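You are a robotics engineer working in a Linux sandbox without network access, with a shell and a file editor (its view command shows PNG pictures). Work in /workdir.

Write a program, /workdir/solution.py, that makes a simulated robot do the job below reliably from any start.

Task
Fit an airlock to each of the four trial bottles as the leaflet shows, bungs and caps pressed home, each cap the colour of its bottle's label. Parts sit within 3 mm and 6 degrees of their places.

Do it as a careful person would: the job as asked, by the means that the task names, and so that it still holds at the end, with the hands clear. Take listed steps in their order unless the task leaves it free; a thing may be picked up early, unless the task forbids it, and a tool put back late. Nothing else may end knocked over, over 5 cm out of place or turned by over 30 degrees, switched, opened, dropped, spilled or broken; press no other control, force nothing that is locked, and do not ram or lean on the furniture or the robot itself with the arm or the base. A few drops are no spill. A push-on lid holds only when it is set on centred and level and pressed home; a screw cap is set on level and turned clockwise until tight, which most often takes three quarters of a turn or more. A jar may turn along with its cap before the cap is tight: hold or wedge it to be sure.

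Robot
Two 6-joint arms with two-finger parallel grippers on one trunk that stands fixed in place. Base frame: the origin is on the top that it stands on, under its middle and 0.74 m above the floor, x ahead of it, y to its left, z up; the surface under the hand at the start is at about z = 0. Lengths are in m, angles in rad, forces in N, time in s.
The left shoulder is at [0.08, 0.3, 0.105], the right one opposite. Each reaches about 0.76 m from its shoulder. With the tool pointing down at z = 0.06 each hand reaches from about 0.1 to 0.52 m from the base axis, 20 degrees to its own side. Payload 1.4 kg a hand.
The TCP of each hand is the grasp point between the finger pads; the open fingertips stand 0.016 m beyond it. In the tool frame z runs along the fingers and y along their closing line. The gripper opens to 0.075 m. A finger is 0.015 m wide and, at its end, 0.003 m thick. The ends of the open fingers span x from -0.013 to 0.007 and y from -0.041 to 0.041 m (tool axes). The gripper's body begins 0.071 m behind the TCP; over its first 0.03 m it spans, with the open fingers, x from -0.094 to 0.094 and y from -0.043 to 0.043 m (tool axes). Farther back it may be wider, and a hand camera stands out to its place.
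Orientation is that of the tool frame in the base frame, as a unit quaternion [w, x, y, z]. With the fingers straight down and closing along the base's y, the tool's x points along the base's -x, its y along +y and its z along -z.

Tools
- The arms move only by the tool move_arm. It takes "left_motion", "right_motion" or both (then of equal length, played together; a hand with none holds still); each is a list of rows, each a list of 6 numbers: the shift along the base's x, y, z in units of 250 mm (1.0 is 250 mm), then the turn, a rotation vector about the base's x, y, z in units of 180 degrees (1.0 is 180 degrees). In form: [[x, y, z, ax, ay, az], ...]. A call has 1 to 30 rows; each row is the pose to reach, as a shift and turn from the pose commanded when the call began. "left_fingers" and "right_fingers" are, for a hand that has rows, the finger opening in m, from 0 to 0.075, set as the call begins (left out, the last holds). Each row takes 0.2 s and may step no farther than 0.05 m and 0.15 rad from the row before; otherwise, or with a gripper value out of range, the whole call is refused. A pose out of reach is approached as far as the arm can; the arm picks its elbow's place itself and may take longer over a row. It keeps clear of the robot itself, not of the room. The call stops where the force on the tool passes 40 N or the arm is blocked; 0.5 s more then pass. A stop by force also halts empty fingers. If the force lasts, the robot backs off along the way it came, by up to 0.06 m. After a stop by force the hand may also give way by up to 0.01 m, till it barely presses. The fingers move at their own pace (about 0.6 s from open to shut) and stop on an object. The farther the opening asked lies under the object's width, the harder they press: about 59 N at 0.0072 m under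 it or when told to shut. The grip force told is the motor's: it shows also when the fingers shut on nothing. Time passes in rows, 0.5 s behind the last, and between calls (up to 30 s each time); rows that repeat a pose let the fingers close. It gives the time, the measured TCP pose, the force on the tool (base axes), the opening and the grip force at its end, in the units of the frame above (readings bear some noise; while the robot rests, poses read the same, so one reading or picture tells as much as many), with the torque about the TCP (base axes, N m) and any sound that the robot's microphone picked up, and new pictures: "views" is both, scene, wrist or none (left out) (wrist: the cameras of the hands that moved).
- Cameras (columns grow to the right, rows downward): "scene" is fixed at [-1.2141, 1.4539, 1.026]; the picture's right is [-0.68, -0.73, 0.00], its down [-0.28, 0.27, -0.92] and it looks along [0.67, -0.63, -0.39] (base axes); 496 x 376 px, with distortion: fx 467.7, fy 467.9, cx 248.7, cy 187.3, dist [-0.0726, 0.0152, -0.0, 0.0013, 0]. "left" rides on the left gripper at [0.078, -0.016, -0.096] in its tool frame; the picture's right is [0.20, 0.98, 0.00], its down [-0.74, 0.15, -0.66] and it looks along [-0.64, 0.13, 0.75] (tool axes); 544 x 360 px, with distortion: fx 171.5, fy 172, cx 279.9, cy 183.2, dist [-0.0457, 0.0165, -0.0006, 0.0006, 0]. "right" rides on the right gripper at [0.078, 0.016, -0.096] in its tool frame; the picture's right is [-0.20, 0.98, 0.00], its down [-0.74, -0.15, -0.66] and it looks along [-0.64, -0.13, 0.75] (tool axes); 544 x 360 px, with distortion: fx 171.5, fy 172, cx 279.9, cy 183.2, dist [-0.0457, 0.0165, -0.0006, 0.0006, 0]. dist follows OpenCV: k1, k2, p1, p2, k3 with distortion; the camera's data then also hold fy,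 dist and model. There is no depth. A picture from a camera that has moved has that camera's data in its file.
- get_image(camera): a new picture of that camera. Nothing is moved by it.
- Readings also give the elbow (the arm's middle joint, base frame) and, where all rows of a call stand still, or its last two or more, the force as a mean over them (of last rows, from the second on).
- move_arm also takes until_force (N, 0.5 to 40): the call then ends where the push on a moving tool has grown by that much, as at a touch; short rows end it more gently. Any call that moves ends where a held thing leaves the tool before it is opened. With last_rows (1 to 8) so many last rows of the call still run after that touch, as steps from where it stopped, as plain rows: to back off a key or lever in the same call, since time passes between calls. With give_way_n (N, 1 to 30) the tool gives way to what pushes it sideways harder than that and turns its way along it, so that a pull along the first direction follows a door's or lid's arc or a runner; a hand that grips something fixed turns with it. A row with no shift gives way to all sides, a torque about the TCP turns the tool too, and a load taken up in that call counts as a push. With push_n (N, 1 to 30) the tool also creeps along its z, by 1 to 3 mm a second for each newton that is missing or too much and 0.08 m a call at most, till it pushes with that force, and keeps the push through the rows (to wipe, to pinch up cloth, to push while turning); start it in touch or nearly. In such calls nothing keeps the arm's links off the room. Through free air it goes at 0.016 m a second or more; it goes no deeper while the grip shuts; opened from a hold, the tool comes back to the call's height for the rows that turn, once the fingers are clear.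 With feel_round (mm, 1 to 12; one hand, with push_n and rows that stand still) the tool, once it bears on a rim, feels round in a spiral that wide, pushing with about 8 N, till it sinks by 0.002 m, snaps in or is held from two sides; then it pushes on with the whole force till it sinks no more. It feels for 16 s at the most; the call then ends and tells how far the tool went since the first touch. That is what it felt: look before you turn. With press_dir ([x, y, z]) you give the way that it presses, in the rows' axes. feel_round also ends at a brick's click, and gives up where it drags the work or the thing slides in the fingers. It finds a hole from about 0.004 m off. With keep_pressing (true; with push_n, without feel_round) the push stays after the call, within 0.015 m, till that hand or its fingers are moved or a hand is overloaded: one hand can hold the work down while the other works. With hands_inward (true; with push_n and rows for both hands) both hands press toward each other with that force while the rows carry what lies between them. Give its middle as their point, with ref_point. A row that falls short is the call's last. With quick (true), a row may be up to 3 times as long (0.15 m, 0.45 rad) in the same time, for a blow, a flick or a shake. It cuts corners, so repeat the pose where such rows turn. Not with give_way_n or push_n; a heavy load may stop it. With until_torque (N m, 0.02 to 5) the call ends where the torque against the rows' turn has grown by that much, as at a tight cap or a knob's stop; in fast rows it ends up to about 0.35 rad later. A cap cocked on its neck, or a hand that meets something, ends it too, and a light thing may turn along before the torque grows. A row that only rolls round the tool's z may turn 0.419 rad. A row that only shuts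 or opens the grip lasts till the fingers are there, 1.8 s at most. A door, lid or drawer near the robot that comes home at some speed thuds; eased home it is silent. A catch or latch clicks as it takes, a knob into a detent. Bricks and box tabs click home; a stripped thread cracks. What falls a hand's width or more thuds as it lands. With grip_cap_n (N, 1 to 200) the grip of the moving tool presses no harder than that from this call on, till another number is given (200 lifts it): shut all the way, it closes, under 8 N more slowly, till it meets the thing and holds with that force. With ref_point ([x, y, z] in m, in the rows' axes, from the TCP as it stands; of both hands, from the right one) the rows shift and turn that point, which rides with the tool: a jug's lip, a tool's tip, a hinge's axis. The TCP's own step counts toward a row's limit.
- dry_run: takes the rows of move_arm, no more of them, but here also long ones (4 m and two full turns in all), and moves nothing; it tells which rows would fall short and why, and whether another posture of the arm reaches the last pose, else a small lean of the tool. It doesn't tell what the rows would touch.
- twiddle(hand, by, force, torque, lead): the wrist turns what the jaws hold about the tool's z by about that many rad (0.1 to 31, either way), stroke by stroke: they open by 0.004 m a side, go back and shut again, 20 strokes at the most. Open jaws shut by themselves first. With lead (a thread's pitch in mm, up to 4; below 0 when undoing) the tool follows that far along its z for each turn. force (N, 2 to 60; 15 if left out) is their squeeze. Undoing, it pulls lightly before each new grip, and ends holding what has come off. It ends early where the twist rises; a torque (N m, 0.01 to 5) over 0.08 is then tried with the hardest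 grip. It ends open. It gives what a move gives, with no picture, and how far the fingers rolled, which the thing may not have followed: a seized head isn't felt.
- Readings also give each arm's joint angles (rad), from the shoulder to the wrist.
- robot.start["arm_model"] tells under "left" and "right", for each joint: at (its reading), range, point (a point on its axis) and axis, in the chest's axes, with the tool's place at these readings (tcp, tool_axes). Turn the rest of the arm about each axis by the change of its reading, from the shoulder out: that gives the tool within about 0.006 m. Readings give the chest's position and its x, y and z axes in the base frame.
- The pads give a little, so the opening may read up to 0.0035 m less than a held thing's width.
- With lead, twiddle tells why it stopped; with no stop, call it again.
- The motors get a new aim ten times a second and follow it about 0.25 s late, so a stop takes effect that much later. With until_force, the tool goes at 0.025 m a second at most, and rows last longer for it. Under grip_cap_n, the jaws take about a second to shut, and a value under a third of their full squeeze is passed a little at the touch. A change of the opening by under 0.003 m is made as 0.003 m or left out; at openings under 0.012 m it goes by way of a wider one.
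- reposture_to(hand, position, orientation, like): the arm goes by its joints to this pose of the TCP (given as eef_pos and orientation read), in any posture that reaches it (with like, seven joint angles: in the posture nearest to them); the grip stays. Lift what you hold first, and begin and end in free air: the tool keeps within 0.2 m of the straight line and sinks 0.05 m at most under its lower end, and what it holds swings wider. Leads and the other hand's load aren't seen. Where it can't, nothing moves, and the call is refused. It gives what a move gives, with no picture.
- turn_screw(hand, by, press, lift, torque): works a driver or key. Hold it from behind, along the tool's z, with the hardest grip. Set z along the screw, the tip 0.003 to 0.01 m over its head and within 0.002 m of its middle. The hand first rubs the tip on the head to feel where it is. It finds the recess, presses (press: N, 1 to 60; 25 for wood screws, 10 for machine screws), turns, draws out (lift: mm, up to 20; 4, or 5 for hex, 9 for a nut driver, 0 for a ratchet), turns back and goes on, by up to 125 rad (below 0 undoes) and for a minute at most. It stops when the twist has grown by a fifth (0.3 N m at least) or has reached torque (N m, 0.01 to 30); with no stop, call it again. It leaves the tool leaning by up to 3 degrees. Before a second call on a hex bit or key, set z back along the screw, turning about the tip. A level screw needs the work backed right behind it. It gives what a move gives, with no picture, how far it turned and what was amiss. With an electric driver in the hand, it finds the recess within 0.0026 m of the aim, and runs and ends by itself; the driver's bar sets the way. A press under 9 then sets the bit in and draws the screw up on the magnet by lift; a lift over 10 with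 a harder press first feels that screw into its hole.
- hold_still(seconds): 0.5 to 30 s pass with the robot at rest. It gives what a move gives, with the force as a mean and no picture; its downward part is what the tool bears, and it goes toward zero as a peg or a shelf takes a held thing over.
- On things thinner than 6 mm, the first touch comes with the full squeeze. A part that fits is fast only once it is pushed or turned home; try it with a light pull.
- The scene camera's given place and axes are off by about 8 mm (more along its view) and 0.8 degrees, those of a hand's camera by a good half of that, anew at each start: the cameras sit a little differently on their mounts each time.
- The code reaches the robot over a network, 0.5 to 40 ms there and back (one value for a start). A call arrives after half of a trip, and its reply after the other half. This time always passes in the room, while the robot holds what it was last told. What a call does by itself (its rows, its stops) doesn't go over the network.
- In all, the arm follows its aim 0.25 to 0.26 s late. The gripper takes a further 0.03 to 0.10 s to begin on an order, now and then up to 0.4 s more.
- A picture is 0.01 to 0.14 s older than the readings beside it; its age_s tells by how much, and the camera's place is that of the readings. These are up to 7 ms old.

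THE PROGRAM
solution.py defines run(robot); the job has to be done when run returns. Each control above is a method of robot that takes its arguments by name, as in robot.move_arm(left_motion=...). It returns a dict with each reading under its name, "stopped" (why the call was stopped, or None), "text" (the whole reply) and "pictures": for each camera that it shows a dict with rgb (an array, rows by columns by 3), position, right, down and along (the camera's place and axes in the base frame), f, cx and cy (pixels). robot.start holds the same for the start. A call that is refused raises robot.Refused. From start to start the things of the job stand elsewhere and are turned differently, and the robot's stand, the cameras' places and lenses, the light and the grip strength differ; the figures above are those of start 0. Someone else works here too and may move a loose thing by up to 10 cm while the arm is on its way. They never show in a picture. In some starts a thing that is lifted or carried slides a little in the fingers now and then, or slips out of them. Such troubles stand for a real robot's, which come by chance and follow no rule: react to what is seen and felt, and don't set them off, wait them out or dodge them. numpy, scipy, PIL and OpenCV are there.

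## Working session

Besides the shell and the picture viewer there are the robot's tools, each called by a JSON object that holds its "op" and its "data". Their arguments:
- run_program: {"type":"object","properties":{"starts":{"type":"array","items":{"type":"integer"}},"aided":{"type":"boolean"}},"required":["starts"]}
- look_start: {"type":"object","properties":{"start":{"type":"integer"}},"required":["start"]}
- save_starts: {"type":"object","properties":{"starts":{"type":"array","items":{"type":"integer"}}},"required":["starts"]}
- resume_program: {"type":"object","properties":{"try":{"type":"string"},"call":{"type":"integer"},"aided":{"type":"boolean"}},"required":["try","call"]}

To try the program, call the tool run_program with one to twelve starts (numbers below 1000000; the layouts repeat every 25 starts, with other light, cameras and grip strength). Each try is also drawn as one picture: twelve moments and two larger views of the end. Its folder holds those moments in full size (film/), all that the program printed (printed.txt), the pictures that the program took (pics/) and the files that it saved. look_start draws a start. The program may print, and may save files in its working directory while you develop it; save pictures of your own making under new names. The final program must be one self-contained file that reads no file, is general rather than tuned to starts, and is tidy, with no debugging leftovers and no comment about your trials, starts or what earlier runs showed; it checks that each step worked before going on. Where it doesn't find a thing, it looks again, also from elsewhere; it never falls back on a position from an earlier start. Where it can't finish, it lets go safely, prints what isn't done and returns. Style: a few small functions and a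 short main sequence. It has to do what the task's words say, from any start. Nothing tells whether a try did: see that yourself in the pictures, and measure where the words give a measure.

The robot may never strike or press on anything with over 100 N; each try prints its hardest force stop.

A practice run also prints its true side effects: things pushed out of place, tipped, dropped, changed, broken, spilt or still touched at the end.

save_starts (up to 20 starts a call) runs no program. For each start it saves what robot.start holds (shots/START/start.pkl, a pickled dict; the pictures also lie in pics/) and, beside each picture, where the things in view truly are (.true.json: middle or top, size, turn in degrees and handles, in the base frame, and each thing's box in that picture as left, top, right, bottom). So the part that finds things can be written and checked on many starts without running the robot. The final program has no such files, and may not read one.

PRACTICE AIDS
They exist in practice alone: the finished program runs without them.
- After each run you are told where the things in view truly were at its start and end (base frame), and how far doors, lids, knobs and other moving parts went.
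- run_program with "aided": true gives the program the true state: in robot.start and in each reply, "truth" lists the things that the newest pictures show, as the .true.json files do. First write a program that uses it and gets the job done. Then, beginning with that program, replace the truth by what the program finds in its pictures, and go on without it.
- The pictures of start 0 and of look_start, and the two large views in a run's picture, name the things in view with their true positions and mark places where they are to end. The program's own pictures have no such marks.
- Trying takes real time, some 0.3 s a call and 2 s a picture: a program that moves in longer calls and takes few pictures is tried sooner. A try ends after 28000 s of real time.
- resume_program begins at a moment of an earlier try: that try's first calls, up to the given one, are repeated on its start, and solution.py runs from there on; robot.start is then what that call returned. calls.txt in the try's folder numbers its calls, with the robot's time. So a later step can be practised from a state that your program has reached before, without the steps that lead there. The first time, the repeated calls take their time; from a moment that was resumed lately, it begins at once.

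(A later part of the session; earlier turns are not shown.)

{"op": "run_program", "data": {"starts": [303,305,307,310,311,313,314,316,318,319,320,322], "aided": true}}

```text
start 303: the program ran to its end; ended at 1138 s after 585 calls; force stops 0; side effects: none; picture: runs/037_start303/film.png
truly, at the start (base frame, m): airlock body middle [0.523, 0.321, 0.046], turned 179.0 degrees; inner cup middle [0.256, -0.265, 0.028], turned -17.0 degrees; airlock body middle [0.338, 0.347, 0.026], turned 140.0 degrees; inner cup middle [0.242, -0.358, 0.019], turned 143.0 degrees; airlock body middle [0.206, 0.267, 0.026], turned -40.0 degrees; inner cup middle [0.416, -0.353, 0.01], turned -6.0 degrees; airlock body middle [0.453, 0.383, 0.026], turned -99.0 degrees; inner cup middle [0.415, -0.218, 0.028], turned -52.0 degrees; bored bung middle [0.271, 0.452, 0.015], turned 172.0 degrees; red airlock cap middle [0.399, -0.278, 0.017], turned 115.0 degrees; bored bung middle [0.389, 0.457, 0.016], turned 128.0 degrees; yellow airlock cap middle [0.33, -0.315, 0.017], turned -84.0 degrees; bored bung middle [0.261, 0.27, 0.025], turned -5.0 degrees; green airlock cap middle [0.523, -0.214, 0.014], turned 30.0 degrees; blue airlock cap middle [0.314, -0.179, 0.017], turned 102.0 degrees; black work board middle [0.355, 0.05, 0.018], turned -90.0 degrees
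truly, at the end (base frame, m): airlock body middle [0.295, -0.07, 0.181], turned -167.0 degrees; inner cup middle [0.296, -0.071, 0.197], turned 113.0 degrees; airlock body middle [0.295, 0.09, 0.181], turned 72.0 degrees; inner cup middle [0.296, 0.089, 0.197], turned -78.0 degrees; airlock body middle [0.295, 0.01, 0.181], turned 85.0 degrees; inner cup middle [0.295, 0.17, 0.197], turned 54.0 degrees; airlock body middle [0.295, 0.17, 0.181], turned 84.0 degrees; inner cup middle [0.295, 0.009, 0.197], turned 28.0 degrees; bored bung middle [0.295, 0.17, 0.146], turned -20.0 degrees; red airlock cap middle [0.295, 0.17, 0.224], turned 111.0 degrees; bored bung middle [0.295, 0.01, 0.146], turned -62.0 degrees; yellow airlock cap middle [0.295, 0.09, 0.224], turned -15.0 degrees; bored bung middle [0.295, 0.09, 0.146], turned -18.0 degrees; green airlock cap middle [0.295, 0.01, 0.224], turned 101.0 degrees; bored bung middle [0.295, -0.07, 0.146], turned -178.0 degrees; blue airlock cap middle [0.295, -0.07, 0.224], turned 28.0 degrees
calls 585 time 1138 cpu 78 fitted 16

start 305: the program ran to its end; ended at 1268 s after 655 calls; force stops 0; side effects: none; picture: runs/037_start305/film.png
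truly, at the start (base frame, m): airlock body middle [0.242, 0.317, 0.026], turned -70.0 degrees; inner cup middle [0.218, -0.206, 0.028], turned 117.0 degrees; airlock body middle [0.335, 0.317, 0.026], turned -100.0 degrees; inner cup middle [0.392, -0.414, 0.028], turned 98.0 degrees; airlock body middle [0.465, 0.175, 0.056], turned -90.0 degrees; inner cup middle [0.454, -0.317, 0.028], turned 108.0 degrees; airlock body middle [0.36, 0.207, 0.037], turned -25.0 degrees; inner cup middle [0.286, -0.35, 0.028], turned -15.0 degrees; bored bung middle [0.544, 0.324, 0.015], turned -84.0 degrees; red airlock cap middle [0.377, -0.281, 0.017], turned 135.0 degrees; bored bung middle [0.282, 0.213, 0.025], turned 2.0 degrees; yellow airlock cap middle [0.452, -0.441, 0.013], turned -34.0 degrees; bored bung middle [0.46, 0.323, 0.025], turned 108.0 degrees; green airlock cap middle [0.247, -0.41, 0.017], turned -168.0 degrees; bored bung middle [0.341, 0.236, 0.025], turned 147.0 degrees; blue airlock cap middle [0.464, -0.375, 0.017], turned 13.0 degrees
truly, at the end (base frame, m): airlock body middle [0.295, 0.07, 0.181], turned 128.0 degrees; inner cup middle [0.296, 0.07, 0.197], turned 166.0 degrees; airlock body middle [0.295, -0.09, 0.181], turned 78.0 degrees; inner cup middle [0.295, -0.17, 0.197], turned -146.0 degrees; airlock body middle [0.295, -0.17, 0.181], turned -118.0 degrees; inner cup middle [0.295, -0.09, 0.197], turned -92.0 degrees; airlock body middle [0.295, -0.01, 0.181], turned -165.0 degrees; inner cup middle [0.295, -0.01, 0.197], turned 25.0 degrees; bored bung middle [0.295, 0.07, 0.146], turned -133.0 degrees; red airlock cap middle [0.295, 0.07, 0.224], turned 111.0 degrees; bored bung middle [0.295, -0.17, 0.146], turned -75.0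 degrees; yellow airlock cap middle [0.295, -0.01, 0.224], turned 121.0 degrees; bored bung middle [0.295, -0.09, 0.146], turned 50.0 degrees; green airlock cap middle [0.295, -0.09, 0.224], turned -138.0 degrees; bored bung middle [0.295, -0.01, 0.146], turned 162.0 degrees; blue airlock cap middle [0.295, -0.17, 0.224], turned 88.0 degrees
calls 655 time 1268 cpu 105 fitted 16

start 307: the program ran to its end; ended at 1249 s after 651 calls; force stops 0; side effects: none; picture: runs/037_start307/film.png
truly, at the start (base frame, m): airlock body middle [0.206, 0.414, 0.026], turned -1.0 degrees; inner cup middle [0.198, -0.063, 0.028], turned 65.0 degrees; airlock body middle [0.421, 0.402, 0.026], turned -47.0 degrees; inner cup middle [0.275, -0.302, 0.028], turned 121.0 degrees; airlock body middle [0.465, 0.275, 0.056], turned -90.0 degrees; inner cup middle [0.407, -0.189, 0.028], turned 139.0 degrees; airlock body middle [0.321, 0.285, 0.026], turned -10.0 degrees; inner cup middle [0.229, -0.185, 0.028], turned -166.0 degrees; bored bung middle [0.259, 0.294, 0.025], turned 163.0 degrees; red airlock cap middle [0.208, -0.127, 0.017], turned -43.0 degrees; bored bung middle [0.281, 0.375, 0.025], turned -109.0 degrees; yellow airlock cap middle [0.41, -0.308, 0.017], turned -179.0 degrees; bored bung middle [0.537, 0.304, 0.015], turned 91.0 degrees; green airlock cap middle [0.511, -0.235, 0.017], turned -25.0 degrees; bored bung middle [0.466, 0.399, 0.025], turned 147.0 degrees; blue airlock cap middle [0.225, -0.233, 0.017], turned -96.0 degrees
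truly, at the end (base frame, m): airlock body middle [0.295, 0.01, 0.181], turned -5.0 degrees; inner cup middle [0.295, 0.168, 0.197], turned 70.0 degrees; airlock body middle [0.295, 0.09, 0.181], turned -124.0 degrees; inner cup middle [0.295, 0.01, 0.197], turned 171.0 degrees; airlock body middle [0.295, -0.07, 0.181], turned -105.0 degrees; inner cup middle [0.296, -0.069, 0.197], turned 81.0 degrees; airlock body middle [0.295, 0.17, 0.181], turned 43.0 degrees; inner cup middle [0.296, 0.091, 0.197], turned -125.0 degrees; bored bung middle [0.295, 0.01, 0.146], turned -132.0 degrees; red airlock cap middle [0.295, 0.17, 0.224], turned -103.0 degrees; bored bung middle [0.295, -0.07, 0.146], turned 110.0 degrees; yellow airlock cap middle [0.295, 0.09, 0.224], turned -142.0 degrees; bored bung middle [0.295, 0.17, 0.146], turned 10.0 degrees; green airlock cap middle [0.295, 0.01, 0.224], turned -50.0 degrees; bored bung middle [0.295, 0.09, 0.146], turned 101.0 degrees; blue airlock cap middle [0.295, -0.07, 0.224], turned -136.0 degrees
calls 651 time 1249 cpu 103 fitted 16

start 310: the program ran to its end; ended at 1135 s after 592 calls; force stops 0; side effects: none; picture: runs/037_start310/film.png
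truly, at the start (base frame, m): airlock body middle [0.273, 0.188, 0.026], turned -3.0 degrees; inner cup middle [0.449, -0.421, 0.028], turned 4.0 degrees; inner cup middle [0.273, -0.261, 0.028], turned -15.0 degrees; airlock body middle [0.465, 0.175, 0.056], turned -90.0 degrees; inner cup middle [0.229, -0.396, 0.028], turned 78.0 degrees; airlock body middle [0.396, 0.293, 0.026], turned 115.0 degrees; inner cup middle [0.246, -0.455, 0.019], turned 146.0 degrees; bored bung middle [0.338, 0.319, 0.025], turned -166.0 degrees; red airlock cap middle [0.304, -0.38, 0.017], turned 158.0 degrees; bored bung middle [0.543, 0.263, 0.015], turned 99.0 degrees; yellow airlock cap middle [0.369, -0.444, 0.013], turned -19.0 degrees; bored bung middle [0.254, 0.319, 0.025], turned 66.0 degrees; green airlock cap middle [0.461, -0.295, 0.017], turned 109.0 degrees; bored bung middle [0.442, 0.362, 0.016], turned -170.0 degrees; blue airlock cap middle [0.393, -0.301, 0.017], turned 79.0 degrees; yeast trial stand middle [0.295, -0.05, 0.078], turned -90.0 degrees
truly, at the end (base frame, m): airlock body middle [0.295, 0.07, 0.181], turned 98.0 degrees; airlock body middle [0.295, -0.17, 0.181], turned -98.0 degrees; inner cup middle [0.296, 0.069, 0.197], turned -57.0 degrees; airlock body middle [0.295, -0.09, 0.181], turned -89.0 degrees; airlock body middle [0.295, -0.01, 0.181], turned 8.0 degrees; inner cup middle [0.296, -0.01, 0.197], turned -105.0 degrees; bored bung middle [0.295, -0.17, 0.146], turned 170.0 degrees; red airlock cap middle [0.295, 0.07, 0.224], turned -147.0 degrees; bored bung middle [0.295, 0.07, 0.146], turned 111.0 degrees; yellow airlock cap middle [0.295, -0.01, 0.224], turned 139.0 degrees; bored bung middle [0.295, -0.09, 0.146],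 turned 12.0 degrees; green airlock cap middle [0.295, -0.09, 0.224], turned 177.0 degrees; bored bung middle [0.295, -0.01, 0.146], turned 81.0 degrees; blue airlock cap middle [0.295, -0.17, 0.224], turned 122.0 degrees; yeast trial stand middle [0.295, -0.05, 0.078], turned -90.0 degrees
calls 592 time 1135 cpu 88 fitted 16

start 311: the program ran to its end; ended at 1171 s after 589 calls; force stops 0; side effects: none; picture: runs/037_start311/film.png
truly, at the start (base frame, m): airlock body middle [0.21, 0.321, 0.026], turned 35.0 degrees; inner cup middle [0.173, -0.115, 0.028], turned 73.0 degrees; airlock body middle [0.272, 0.307, 0.026], turned 66.0 degrees; inner cup middle [0.235, -0.403, 0.01], turned 171.0 degrees; airlock body middle [0.46, 0.48, 0.017], turned 163.0 degrees; airlock body middle [0.49, 0.313, 0.017], turned 122.0 degrees; inner cup middle [0.243, -0.235, 0.028], turned -36.0 degrees; bored bung middle [0.483, 0.259, 0.015], turned -97.0 degrees; red airlock cap middle [0.475, -0.326, 0.014], turned 162.0 degrees; bored bung middle [0.117, 0.106, 0.016], turned -83.0 degrees; yellow airlock cap middle [0.402, -0.23, 0.017], turned -71.0 degrees; bored bung middle [0.291, 0.248, 0.025], turned 0.0 degrees; green airlock cap middle [0.403, -0.348, 0.017], turned 153.0 degrees; bored bung middle [0.237, 0.403, 0.015], turned 171.0 degrees; blue airlock cap middle [0.289, -0.319, 0.017], turned -13.0 degrees; black work board middle [0.305, 0.0, 0.018], turned -90.0 degrees
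truly, at the end (base frame, m): airlock body middle [0.245, -0.04, 0.181], turned 69.0 degrees; inner cup middle [0.245, -0.04, 0.197], turned 153.0 degrees; airlock body middle [0.245, -0.12, 0.181], turned 39.0 degrees; inner cup middle [0.246, 0.04, 0.197], turned -121.0 degrees; airlock body middle [0.245, 0.12, 0.181], turned -41.0 degrees; inner cup middle [0.244, 0.12, 0.197], turned -28.0 degrees; airlock body middle [0.245, 0.04, 0.181], turned -7.0 degrees; inner cup middle [0.245, -0.12, 0.197], turned -25.0 degrees; bored bung middle [0.245, 0.12, 0.146], turned -178.0 degrees; red airlock cap middle [0.245, 0.12, 0.224], turned -126.0 degrees; bored bung middle [0.245, 0.04, 0.146], turned 116.0 degrees; yellow airlock cap middle [0.245, 0.04, 0.224], turned -48.0 degrees; bored bung middle [0.245, -0.12, 0.146], turned 3.0 degrees; green airlock cap middle [0.245, -0.04, 0.224], turned -136.0 degrees; bored bung middle [0.245, -0.04, 0.146], turned 51.0 degrees; blue airlock cap middle [0.245, -0.12, 0.224], turned 70.0 degrees
calls 589 time 1171 cpu 118 fitted 16

start 313: the program ran to its end; ended at 1148 s after 589 calls; force stops 0; side effects: none; picture: runs/037_start313/film.png
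truly, at the start (base frame, m): airlock body middle [0.252, 0.413, 0.026], turned 47.0 degrees; inner cup middle [0.226, -0.255, 0.028], turned 24.0 degrees; airlock body middle [0.375, 0.446, 0.017], turned 20.0 degrees; inner cup middle [0.461, -0.329, 0.028], turned -155.0 degrees; airlock body middle [0.31, 0.344, 0.026], turned -169.0 degrees; inner cup middle [0.215, -0.162, 0.028], turned 13.0 degrees; airlock body middle [0.447, 0.52, 0.017], turned -85.0 degrees; inner cup middle [0.308, -0.305, 0.028], turned -107.0 degrees; bored bung middle [0.217, 0.153, 0.025], turned 100.0 degrees; red airlock cap middle [0.188, -0.105, 0.014], turned -140.0 degrees; bored bung middle [0.513, 0.383, 0.025], turned -5.0 degrees; yellow airlock cap middle [0.471, -0.199, 0.017], turned -64.0 degrees; bored bung middle [0.297, 0.269, 0.025], turned 58.0 degrees; green airlock cap middle [0.333, -0.243, 0.017], turned -25.0 degrees; bored bung middle [0.312, 0.447, 0.015], turned -5.0 degrees; blue airlock cap middle [0.514, -0.304, 0.017], turned -2.0 degrees
truly, at the end (base frame, m): airlock body middle [0.295, 0.09, 0.181], turned 59.0 degrees; inner cup middle [0.295, 0.088, 0.197], turned 25.0 degrees; airlock body middle [0.295, 0.01, 0.181], turned -76.0 degrees; inner cup middle [0.295, 0.17, 0.197], turned -36.0 degrees; airlock body middle [0.295, 0.17, 0.181], turned 54.0 degrees; inner cup middle [0.295, 0.01, 0.197], turned 123.0 degrees; airlock body middle [0.295, -0.07, 0.181], turned 29.0 degrees; inner cup middle [0.295, -0.07, 0.197], turned -18.0 degrees; bored bung middle [0.295, 0.01, 0.146], turned -44.0 degrees; red airlock cap middle [0.295, 0.17, 0.224], turned -67.0 degrees; bored bung middle [0.295, -0.07, 0.146], turned -103.0 degrees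; yellow airlock cap middle [0.295, 0.09, 0.224], turned -93.0 degrees; bored bung middle [0.295, 0.09, 0.146], turned 49.0 degrees; green airlock cap middle [0.295, 0.01, 0.224], turned 40.0 degrees; bored bung middle [0.295, 0.17, 0.146], turned -152.0 degrees; blue airlock cap middle [0.295, -0.07, 0.224], turned -56.0 degrees
calls 589 time 1148 cpu 91 fitted 16

start 314: the program ran to its end; ended at 1352 s after 697 calls; force stops 0; side effects: none; picture: runs/037_start314/film.png
truly, at the start (base frame, m): inner cup middle [0.176, -0.163, 0.01], turned -87.0 degrees; airlock body middle [0.391, 0.382, 0.026], turned 98.0 degrees; inner cup middle [0.328, -0.288, 0.028], turned -39.0 degrees; airlock body middle [0.205, 0.273, 0.026], turned 25.0 degrees; inner cup middle [0.398, -0.349, 0.01], turned -1.0 degrees; airlock body middle [0.331, 0.396, 0.026], turned 148.0 degrees; inner cup middle [0.408, -0.282, 0.028], turned -127.0 degrees; bored bung middle [0.174, 0.188, 0.015], turned 72.0 degrees; red airlock cap middle [0.464, -0.234, 0.017], turned 69.0 degrees; bored bung middle [0.207, 0.347, 0.025], turned 45.0 degrees; yellow airlock cap middle [0.389, -0.211, 0.017], turned 149.0 degrees; bored bung middle [0.327, 0.308, 0.025], turned 127.0 degrees; green airlock cap middle [0.314, -0.227, 0.017], turned -121.0 degrees; bored bung middle [0.474, 0.419, 0.025], turned -177.0 degrees; blue airlock cap middle [0.472, -0.32, 0.017], turned 25.0 degrees; black work board middle [0.355, 0.05, 0.018], turned -90.0 degrees
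truly, at the end (base frame, m): airlock body middle [0.295, -0.07, 0.181], turned 139.0 degrees; inner cup middle [0.295, 0.09, 0.197], turned 157.0 degrees; airlock body middle [0.295, 0.17, 0.181], turned 11.0 degrees; inner cup middle [0.295, 0.01, 0.197], turned 91.0 degrees; airlock body middle [0.295, 0.09, 0.181], turned 103.0 degrees; inner cup middle [0.293, 0.167, 0.197], turned 100.0 degrees; airlock body middle [0.295, 0.01, 0.181], turned 58.0 degrees; inner cup middle [0.294, -0.07, 0.197], turned 35.0 degrees; bored bung middle [0.295, 0.17, 0.146], turned -101.0 degrees; red airlock cap middle [0.295, 0.17, 0.224], turned 66.0 degrees; bored bung middle [0.295, 0.09, 0.146], turned -125.0 degrees; yellow airlock cap middle [0.295, 0.09, 0.224], turned -153.0 degrees; bored bung middle [0.295, 0.01, 0.146], turned 139.0 degrees; green airlock cap middle [0.295, 0.01, 0.224], turned -65.0 degrees; bored bung middle [0.295, -0.07, 0.146], turned 141.0 degrees; blue airlock cap middle [0.295, -0.07, 0.224], turned 76.0 degrees
calls 697 time 1352 cpu 118 fitted 16

start 316: the program ran to its end; ended at 1303 s after 621 calls; force stops 0; side effects: none; picture: runs/037_start316/film.png
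truly, at the start (base frame, m): airlock body middle [0.429, 0.392, 0.026], turned 121.0 degrees; inner cup middle [0.258, -0.213, 0.028], turned 54.0 degrees; airlock body middle [0.301, 0.278, 0.026], turned 22.0 degrees; inner cup middle [0.408, -0.171, 0.028], turned 31.0 degrees; airlock body middle [0.498, 0.325, 0.026], turned 3.0 degrees; inner cup middle [0.264, -0.313, 0.028], turned -107.0 degrees; airlock body middle [0.354, 0.443, 0.046], turned 121.0 degrees; inner cup middle [0.251, -0.167, 0.028], turned 117.0 degrees; bored bung middle [0.206, -0.07, 0.025], turned -57.0 degrees; red airlock cap middle [0.478, -0.211, 0.017], turned 49.0 degrees; yellow airlock cap middle [0.472, -0.339, 0.014], turned 111.0 degrees; bored bung middle [0.199, 0.417, 0.025], turned -74.0 degrees; green airlock cap middle [0.364, -0.338, 0.014], turned -66.0 degrees; bored bung middle [0.342, 0.337, 0.025], turned 120.0 degrees; blue airlock cap middle [0.395, -0.245, 0.017], turned -90.0 degrees; black work board middle [0.355, 0.05, 0.018], turned -90.0 degrees
truly, at the end (base frame, m): airlock body middle [0.295, 0.01, 0.181], turned 47.0 degrees; inner cup middle [0.295, 0.089, 0.197], turned 24.0 degrees; airlock body middle [0.295, 0.09, 0.181], turned 85.0 degrees; airlock body middle [0.295, 0.17, 0.181], turned 90.0 degrees; airlock body middle [0.295, -0.07, 0.181], turned 145.0 degrees; inner cup middle [0.295, 0.169, 0.197], turned 117.0 degrees; bored bung middle [0.295, 0.17, 0.146], turned -131.0 degrees; red airlock cap middle [0.295, 0.17, 0.224], turned 27.0 degrees; bored bung middle [0.295, 0.09, 0.146], turned -89.0 degrees; yellow airlock cap middle [0.295, 0.09, 0.224], turned -95.0 degrees; bored bung middle [0.295, -0.07, 0.146], turned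 108.0 degrees; green airlock cap middle [0.295, 0.01, 0.224], turned 64.0 degrees; bored bung middle [0.295, 0.01, 0.146], turned 14.0 degrees; blue airlock cap middle [0.295, -0.07, 0.224], turned -33.0 degrees; yeast trial stand middle [0.295, 0.05, 0.078], turned -90.0 degrees
calls 621 time 1303 cpu 169 fitted 16

start 318: the program ran to its end; ended at 1230 s after 638 calls; force stops 0; side effects: none; picture: runs/037_start318/film.png
truly, at the start (base frame, m): airlock body middle [0.494, 0.301, 0.026], turned 23.0 degrees; inner cup middle [0.328, -0.452, 0.01], turned 3.0 degrees; airlock body middle [0.53, 0.183, 0.017], turned 112.0 degrees; inner cup middle [0.255, -0.408, 0.028], turned 117.0 degrees; airlock body middle [0.247, 0.228, 0.026], turned 74.0 degrees; inner cup middle [0.313, -0.366, 0.028], turned -41.0 degrees; airlock body middle [0.465, 0.245, 0.056], turned -90.0 degrees; inner cup middle [0.199, -0.212, 0.028], turned -13.0 degrees; bored bung middle [0.301, 0.297, 0.025], turned -167.0 degrees; red airlock cap middle [0.465, -0.275, 0.017], turned -90.0 degrees; bored bung middle [0.421, 0.326, 0.025], turned -12.0 degrees; yellow airlock cap middle [0.487, -0.417, 0.017], turned 35.0 degrees; bored bung middle [0.315, 0.175, 0.025], turned -90.0 degrees; green airlock cap middle [0.318, -0.285, 0.017], turned 10.0 degrees; bored bung middle [0.364, 0.213, 0.025], turned 175.0 degrees; blue airlock cap middle [0.393, -0.402, 0.017], turned -74.0 degrees
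truly, at the end (base frame, m): airlock body middle [0.295, -0.01, 0.181], turned 73.0 degrees; inner cup middle [0.296, 0.07, 0.197], turned 134.0 degrees; airlock body middle [0.295, 0.07, 0.181], turned -24.0 degrees; inner cup middle [0.295, -0.17, 0.197], turned -110.0 degrees; airlock body middle [0.295, -0.09, 0.181], turned 69.0 degrees; inner cup middle [0.294, -0.09, 0.197], turned 68.0 degrees; airlock body middle [0.295, -0.17, 0.181], turned -156.0 degrees; inner cup middle [0.295, -0.01, 0.197], turned 12.0 degrees; bored bung middle [0.295, -0.09, 0.146], turned 91.0 degrees; red airlock cap middle [0.295, 0.07, 0.224], turned -26.0 degrees; bored bung middle [0.295, -0.17, 0.146], turned -38.0 degrees; yellow airlock cap middle [0.295, -0.01, 0.224], turned 64.0 degrees; bored bung middle [0.295, 0.07, 0.146], turned -100.0 degrees; green airlock cap middle [0.295, -0.09, 0.224], turned -16.0 degrees; bored bung middle [0.295, -0.01, 0.146], turned 67.0 degrees; blue airlock cap middle [0.295, -0.17, 0.224], turned -114.0 degrees
calls 638 time 1230 cpu 111 fitted 16

start 319: the program ran to its end; ended at 1112 s after 577 calls; force stops 0; side effects: none; picture: runs/037_start319/film.png
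truly, at the start (base frame, m): airlock body middle [0.211, 0.105, 0.026], turned 144.0 degrees; inner cup middle [0.217, -0.247, 0.028], turned 53.0 degrees; airlock body middle [0.24, 0.31, 0.026], turned 175.0 degrees; inner cup middle [0.347, -0.273, 0.028], turned 122.0 degrees; airlock body middle [0.242, 0.166, 0.026], turned -136.0 degrees; inner cup middle [0.229, -0.41, 0.028], turned 128.0 degrees; airlock body middle [0.487, 0.329, 0.026], turned -22.0 degrees; inner cup middle [0.423, -0.413, 0.028], turned 132.0 degrees; bored bung middle [0.319, 0.203, 0.025], turned -30.0 degrees; red airlock cap middle [0.323, -0.399, 0.017], turned -28.0 degrees; bored bung middle [0.294, 0.297, 0.025], turned 52.0 degrees; yellow airlock cap middle [0.291, -0.299, 0.017], turned 82.0 degrees; bored bung middle [0.509, 0.234, 0.025], turned 1.0 degrees; green airlock cap middle [0.228, -0.327, 0.017], turned -152.0 degrees; bored bung middle [0.166, 0.242, 0.015], turned 98.0 degrees; blue airlock cap middle [0.458, -0.28, 0.017], turned -165.0 degrees
truly, at the end (base frame, m): airlock body middle [0.295, -0.01, 0.181], turned 56.0 degrees; inner cup middle [0.295, 0.069, 0.197], turned 15.0 degrees; airlock body middle [0.295, -0.17, 0.181], turned 42.0 degrees; inner cup middle [0.295, -0.011, 0.197], turned 62.0 degrees; airlock body middle [0.295, 0.07, 0.181], turned -37.0 degrees; inner cup middle [0.295, -0.09, 0.197], turned -173.0 degrees; airlock body middle [0.295, -0.09, 0.181], turned 85.0 degrees; bored bung middle [0.295, -0.09, 0.146], turned -40.0 degrees; red airlock cap middle [0.295, 0.07, 0.224], turned -1.0 degrees; bored bung middle [0.295, -0.17, 0.146], turned 22.0 degrees; yellow airlock cap middle [0.295, -0.01, 0.224], turned 80.0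 degrees; bored bung middle [0.295, -0.01, 0.146], turned -87.0 degrees; green airlock cap middle [0.295, -0.09, 0.224], turned -167.0 degrees; bored bung middle [0.295, 0.07, 0.146], turned -153.0 degrees; blue airlock cap middle [0.295, -0.17, 0.224], turned -149.0 degrees; yeast trial stand middle [0.295, -0.05, 0.078], turned -90.0 degrees
calls 577 time 1112 cpu 104 fitted 16

start 320: the program ran to its end; ended at 2138 s after 818 calls; force stops 11, the hardest at 86 N; side effects: air stand tipped; air stand is still touched; air bung0 is still touched; picture: runs/037_start320/film.png
truly, at the start (base frame, m): airlock body middle [0.339, 0.388, 0.026], turned -8.0 degrees; inner cup middle [0.239, -0.237, 0.028], turned -39.0 degrees; airlock body middle [0.553, 0.373, 0.017], turned -58.0 degrees; inner cup middle [0.207, -0.096, 0.028], turned -153.0 degrees; airlock body middle [0.562, 0.335, 0.017], turned -54.0 degrees; inner cup middle [0.397, -0.194, 0.028], turned -6.0 degrees; airlock body middle [0.514, 0.456, 0.026], turned -60.0 degrees; inner cup middle [0.551, -0.264, 0.01], turned 93.0 degrees; bored bung middle [0.28, 0.335, 0.025], turned -168.0 degrees; red airlock cap middle [0.407, -0.292, 0.013], turned 137.0 degrees; bored bung middle [0.218, 0.434, 0.025], turned 42.0 degrees; yellow airlock cap middle [0.257, -0.29, 0.014], turned -1.0 degrees; bored bung middle [0.322, 0.464, 0.025], turned -168.0 degrees; green airlock cap middle [0.513, -0.172, 0.017], turned -150.0 degrees; bored bung middle [0.172, 0.361, 0.015], turned -96.0 degrees; blue airlock cap middle [0.188, -0.022, 0.014], turned -11.0 degrees
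truly, at the end (base frame, m): airlock body middle [0.343, 0.116, 0.026], turned 59.0 degrees; inner cup middle [0.238, -0.237, 0.028], turned -39.0 degrees; airlock body middle [0.295, 0.141, 0.055], turned -74.0 degrees; inner cup middle [0.167, -0.102, 0.01], turned -92.0 degrees; airlock body middle [0.563, 0.333, 0.017], turned -57.0 degrees; inner cup middle [0.396, -0.194, 0.028], turned -6.0 degrees; airlock body middle [0.059, -0.129, 0.094], turned 117.0 degrees; inner cup middle [0.551, -0.264, 0.01], turned 93.0 degrees; bored bung middle [0.02, 0.03, 0.111], turned -58.0 degrees; red airlock cap middle [0.407, -0.296, 0.013], turned 136.0 degrees; bored bung middle [0.055, -0.041, 0.1], turned -67.0 degrees; yellow airlock cap middle [0.256, -0.295, 0.013], turned 1.0 degrees; bored bung middle [0.09, -0.112, 0.088], turned -82.0 degrees; green airlock cap middle [0.512, -0.173, 0.017], turned -150.0 degrees; bored bung middle [-0.015, 0.101, 0.122], turned 122.0 degrees; blue airlock cap middle [0.168, -0.017, 0.008], turned -13.0 degrees
calls 818 time 2138 cpu 738 fitted 5

start 322: the program ran to its end; ended at 1169 s after 614 calls; force stops 0; side effects: none; picture: runs/037_start322/film.png
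truly, at the start (base frame, m): airlock body middle [0.395, 0.275, 0.056], turned -90.0 degrees; inner cup middle [0.229, -0.253, 0.028], turned -26.0 degrees; airlock body middle [0.132, 0.238, 0.017], turned -3.0 degrees; inner cup middle [0.176, -0.062, 0.01], turned 93.0 degrees; airlock body middle [0.522, 0.376, 0.046], turned 69.0 degrees; inner cup middle [0.422, -0.328, 0.028], turned -57.0 degrees; airlock body middle [0.301, 0.406, 0.026], turned -50.0 degrees; inner cup middle [0.322, -0.194, 0.028], turned -19.0 degrees; bored bung middle [0.232, 0.286, 0.025], turned 85.0 degrees; red airlock cap middle [0.434, -0.17, 0.017], turned -53.0 degrees; bored bung middle [0.3, 0.276, 0.025], turned -168.0 degrees; yellow airlock cap middle [0.26, -0.309, 0.017], turned -48.0 degrees; bored bung middle [0.408, 0.406, 0.025], turned 89.0 degrees; green airlock cap middle [0.419, -0.241, 0.017], turned 134.0 degrees; blue airlock cap middle [0.504, -0.329, 0.014], turned -162.0 degrees; black work board middle [0.355, 0.05, 0.018], turned -90.0 degrees
truly, at the end (base frame, m): airlock body middle [0.295, 0.01, 0.181], turned -90.0 degrees; inner cup middle [0.296, -0.071, 0.197], turned 19.0 degrees; airlock body middle [0.295, 0.17, 0.181], turned -85.0 degrees; inner cup middle [0.295, 0.17, 0.197], turned 5.0 degrees; airlock body middle [0.295, -0.07, 0.181], turned 29.0 degrees; inner cup middle [0.295, 0.011, 0.197], turned -18.0 degrees; airlock body middle [0.295, 0.09, 0.181], turned 111.0 degrees; inner cup middle [0.296, 0.09, 0.197], turned -24.0 degrees; bored bung middle [0.295, 0.09, 0.146], turned 58.0 degrees; red airlock cap middle [0.295, 0.17, 0.224], turned 26.0 degrees; bored bung middle [0.295, 0.17, 0.146], turned -157.0 degrees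; yellow airlock cap middle [0.295, 0.09, 0.224], turned 46.0 degrees; bored bung middle [0.295, 0.01, 0.146], turned 70.0 degrees; green airlock cap middle [0.295, 0.01, 0.224], turned 148.0 degrees; bored bung middle [0.295, -0.07, 0.146], turned -83.0 degrees; blue airlock cap middle [0.295, -0.07, 0.224], turned -71.0 degrees
calls 614 time 1169 cpu 99 fitted 16
```

```bash
cd /workdir && python3 dev/sum.py 037 | cut -c1-220 && wc -l src/*.py && ls runs/037_start320
```

```text
start303 c580 fit 16 slidefail 1 regrip 0 detour 0 replan 0 looks 2 alone 0 cups [0,0] [1,-1] [0,-1] [1,-1] rack 0 0 -90.0
start305 c652 fit 16 slidefail 0 regrip 0 detour 2 replan 2 looks 5 alone 0 cups [1,0] [0,0] [0,0] [0,0] rack
      c258 1x the body is not where it was seen
start307 c647 fit 16 slidefail 5 regrip 0 detour 3 replan 2 looks 2 alone 0 cups [0,-2] [1,1] [0,0] [1,1] rack 0 0 -90.0
start310 c589 fit 16 slidefail 0 regrip 0 detour 1 replan 0 looks 2 alone 0 cups [1,-1] [1,0] [0,0] [-1,0] rack 0 0 -90.0
start311 c586 fit 16 slidefail 1 regrip 0 detour 5 replan 2 looks 2 alone 0 cups [-1,0] [1,0] [0,0] [0,0] rack 0 0 -90.0
      c315 1x there is no free way for the left arm
start313 c586 fit 16 slidefail 1 regrip 0 detour 0 replan 2 looks 3 alone 0 cups [0,0] [0,-2] [0,0] [0,0] rack 0 0 -90.0
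      c523 1x the cap is not where it was seen
start314 c694 fit 16 slidefail 1 regrip 0 detour 2 replan 1 looks 6 alone 2 cups [-2,-3] [0,0] [0,0] [-1,0] rack 0 0 -90.0
      c180 1x the body is not where it was seen
      c666 1x there is no free way for the left arm
start316 c616 fit 16 slidefail 0 regrip 0 detour 2 replan 1 looks 2 alone 4 cups [0,-1] [0,-1] [1,0] [-3,-2] rack 0 0 -90.0
      c322 33x there is no free way for the left arm
      c386 4x the left arm was held up: there is no free way
start318 c635 fit 16 slidefail 0 regrip 0 detour 1 replan 0 looks 3 alone 0 cups [1,0] [0,0] [-1,0] [0,0] rack 0 0 -90.0
      c277 1x the left arm was held up: there is no free way
      c513 1x the cap is not where it was seen
start319 c574 fit 16 slidefail 0 regrip 0 detour 2 replan 0 looks 2 alone 0 cups [0,-1] [0,-1] [0,0] [-1,1] rack 0 0 -90.0
      c299 2x the left arm was held up: the arm would meet the robot's bod
start320 c818 fit 5 slidefail 18 regrip 0 detour 31 replan 0 looks 6 alone 0 cups - - - - rack -199 -75 -64.0
      c205 1x the left arm was held up: stopped in row 4 (left hand): the 
      c265 4x the left arm was held up: it fell short
      c269 2x the left arm was held up: stopped in row 16 (left hand): the
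      c286 1x the left arm was held up: stopped in row 19 (left hand): the
      c359 2x the right arm was held up: stopped in row 6 (right hand): th
      c362 5x the right arm was held up: it fell short
      c364 2x the right arm was held up: stopped in row 5 (right hand): th
      c561 1x the body does not go home
      c592 1x the left arm was held up: stopped in row 6 (left hand): the 
      c597 1x the left arm was held up: the fingers came down on something
      c639 10x there is no free way for the left arm
      c649 2x the body has not stayed in its place
      c715 1x the right arm was held up: stopped in row 2 (right hand): th
      c717 1x the right arm was held up: stopped in row 8 (right hand): th
      c722 1x the left arm was held up: stopped in row 14 (left hand): the
      c731 1x the left arm was held up: stopped in row 15 (left hand): the
      c733 1x the left arm was held up: stopped in row 9 (left hand): the 
      c740 41x the right arm was held up: joint 4 at its end (1 is at the s
start322 c611 fit 16 slidefail 2 regrip 0 detour 3 replan 2 looks 3 alone 0 cups [0,0] [1,0] [0,1] [1,-1] rack 0 0 -90.0
      c580 1x the left arm was held up: stopped in row 7 (left hand): the 
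  130 src/a_geometry.py
  125 src/b_shapes.py
  241 src/c_vision.py
  260 src/d_parts.py
  226 src/e_arms.py
   46 src/f_routes.py
   28 src/g_survey.py
  110 src/h_grasps.py
  148 src/i_bench.py
  244 src/j_skills.py
   72 src/k_checks.py
   86 src/l_main.py
 1716 total
calls.txt
cp112.pkl
cp147.pkl
cp194.pkl
cp241.pkl
cp56.pkl
cp592.pkl
cp742.pkl
cp778.pkl
cp814.pkl
cp86.pkl
film
film.png
hands.pkl
inside.pkl
log.pkl
pics
printed.txt
solution.py
trace.txt
```

```bash
cd /workdir && cat runs/037_start320/printed.txt | cut -c1-200 | head -60; wc -l runs/037_start320/trace.txt; cat dev/build.sh
```

```text
calls 818 time 2138 cpu 738 fitted 5
315 runs/037_start320/trace.txt
#!/bin/bash
# usage: build.sh [dev tail files]
cd /workdir; python3 - "$@" <<'P'
import glob,sys
s='\n\n'.join(open(f).read() for f in sorted(glob.glob('src/*_*.py')))
for f in sys.argv[1:]: s+=open(f).read()
open('solution.py','w').write(s); compile(s,'solution.py','exec')
P
```

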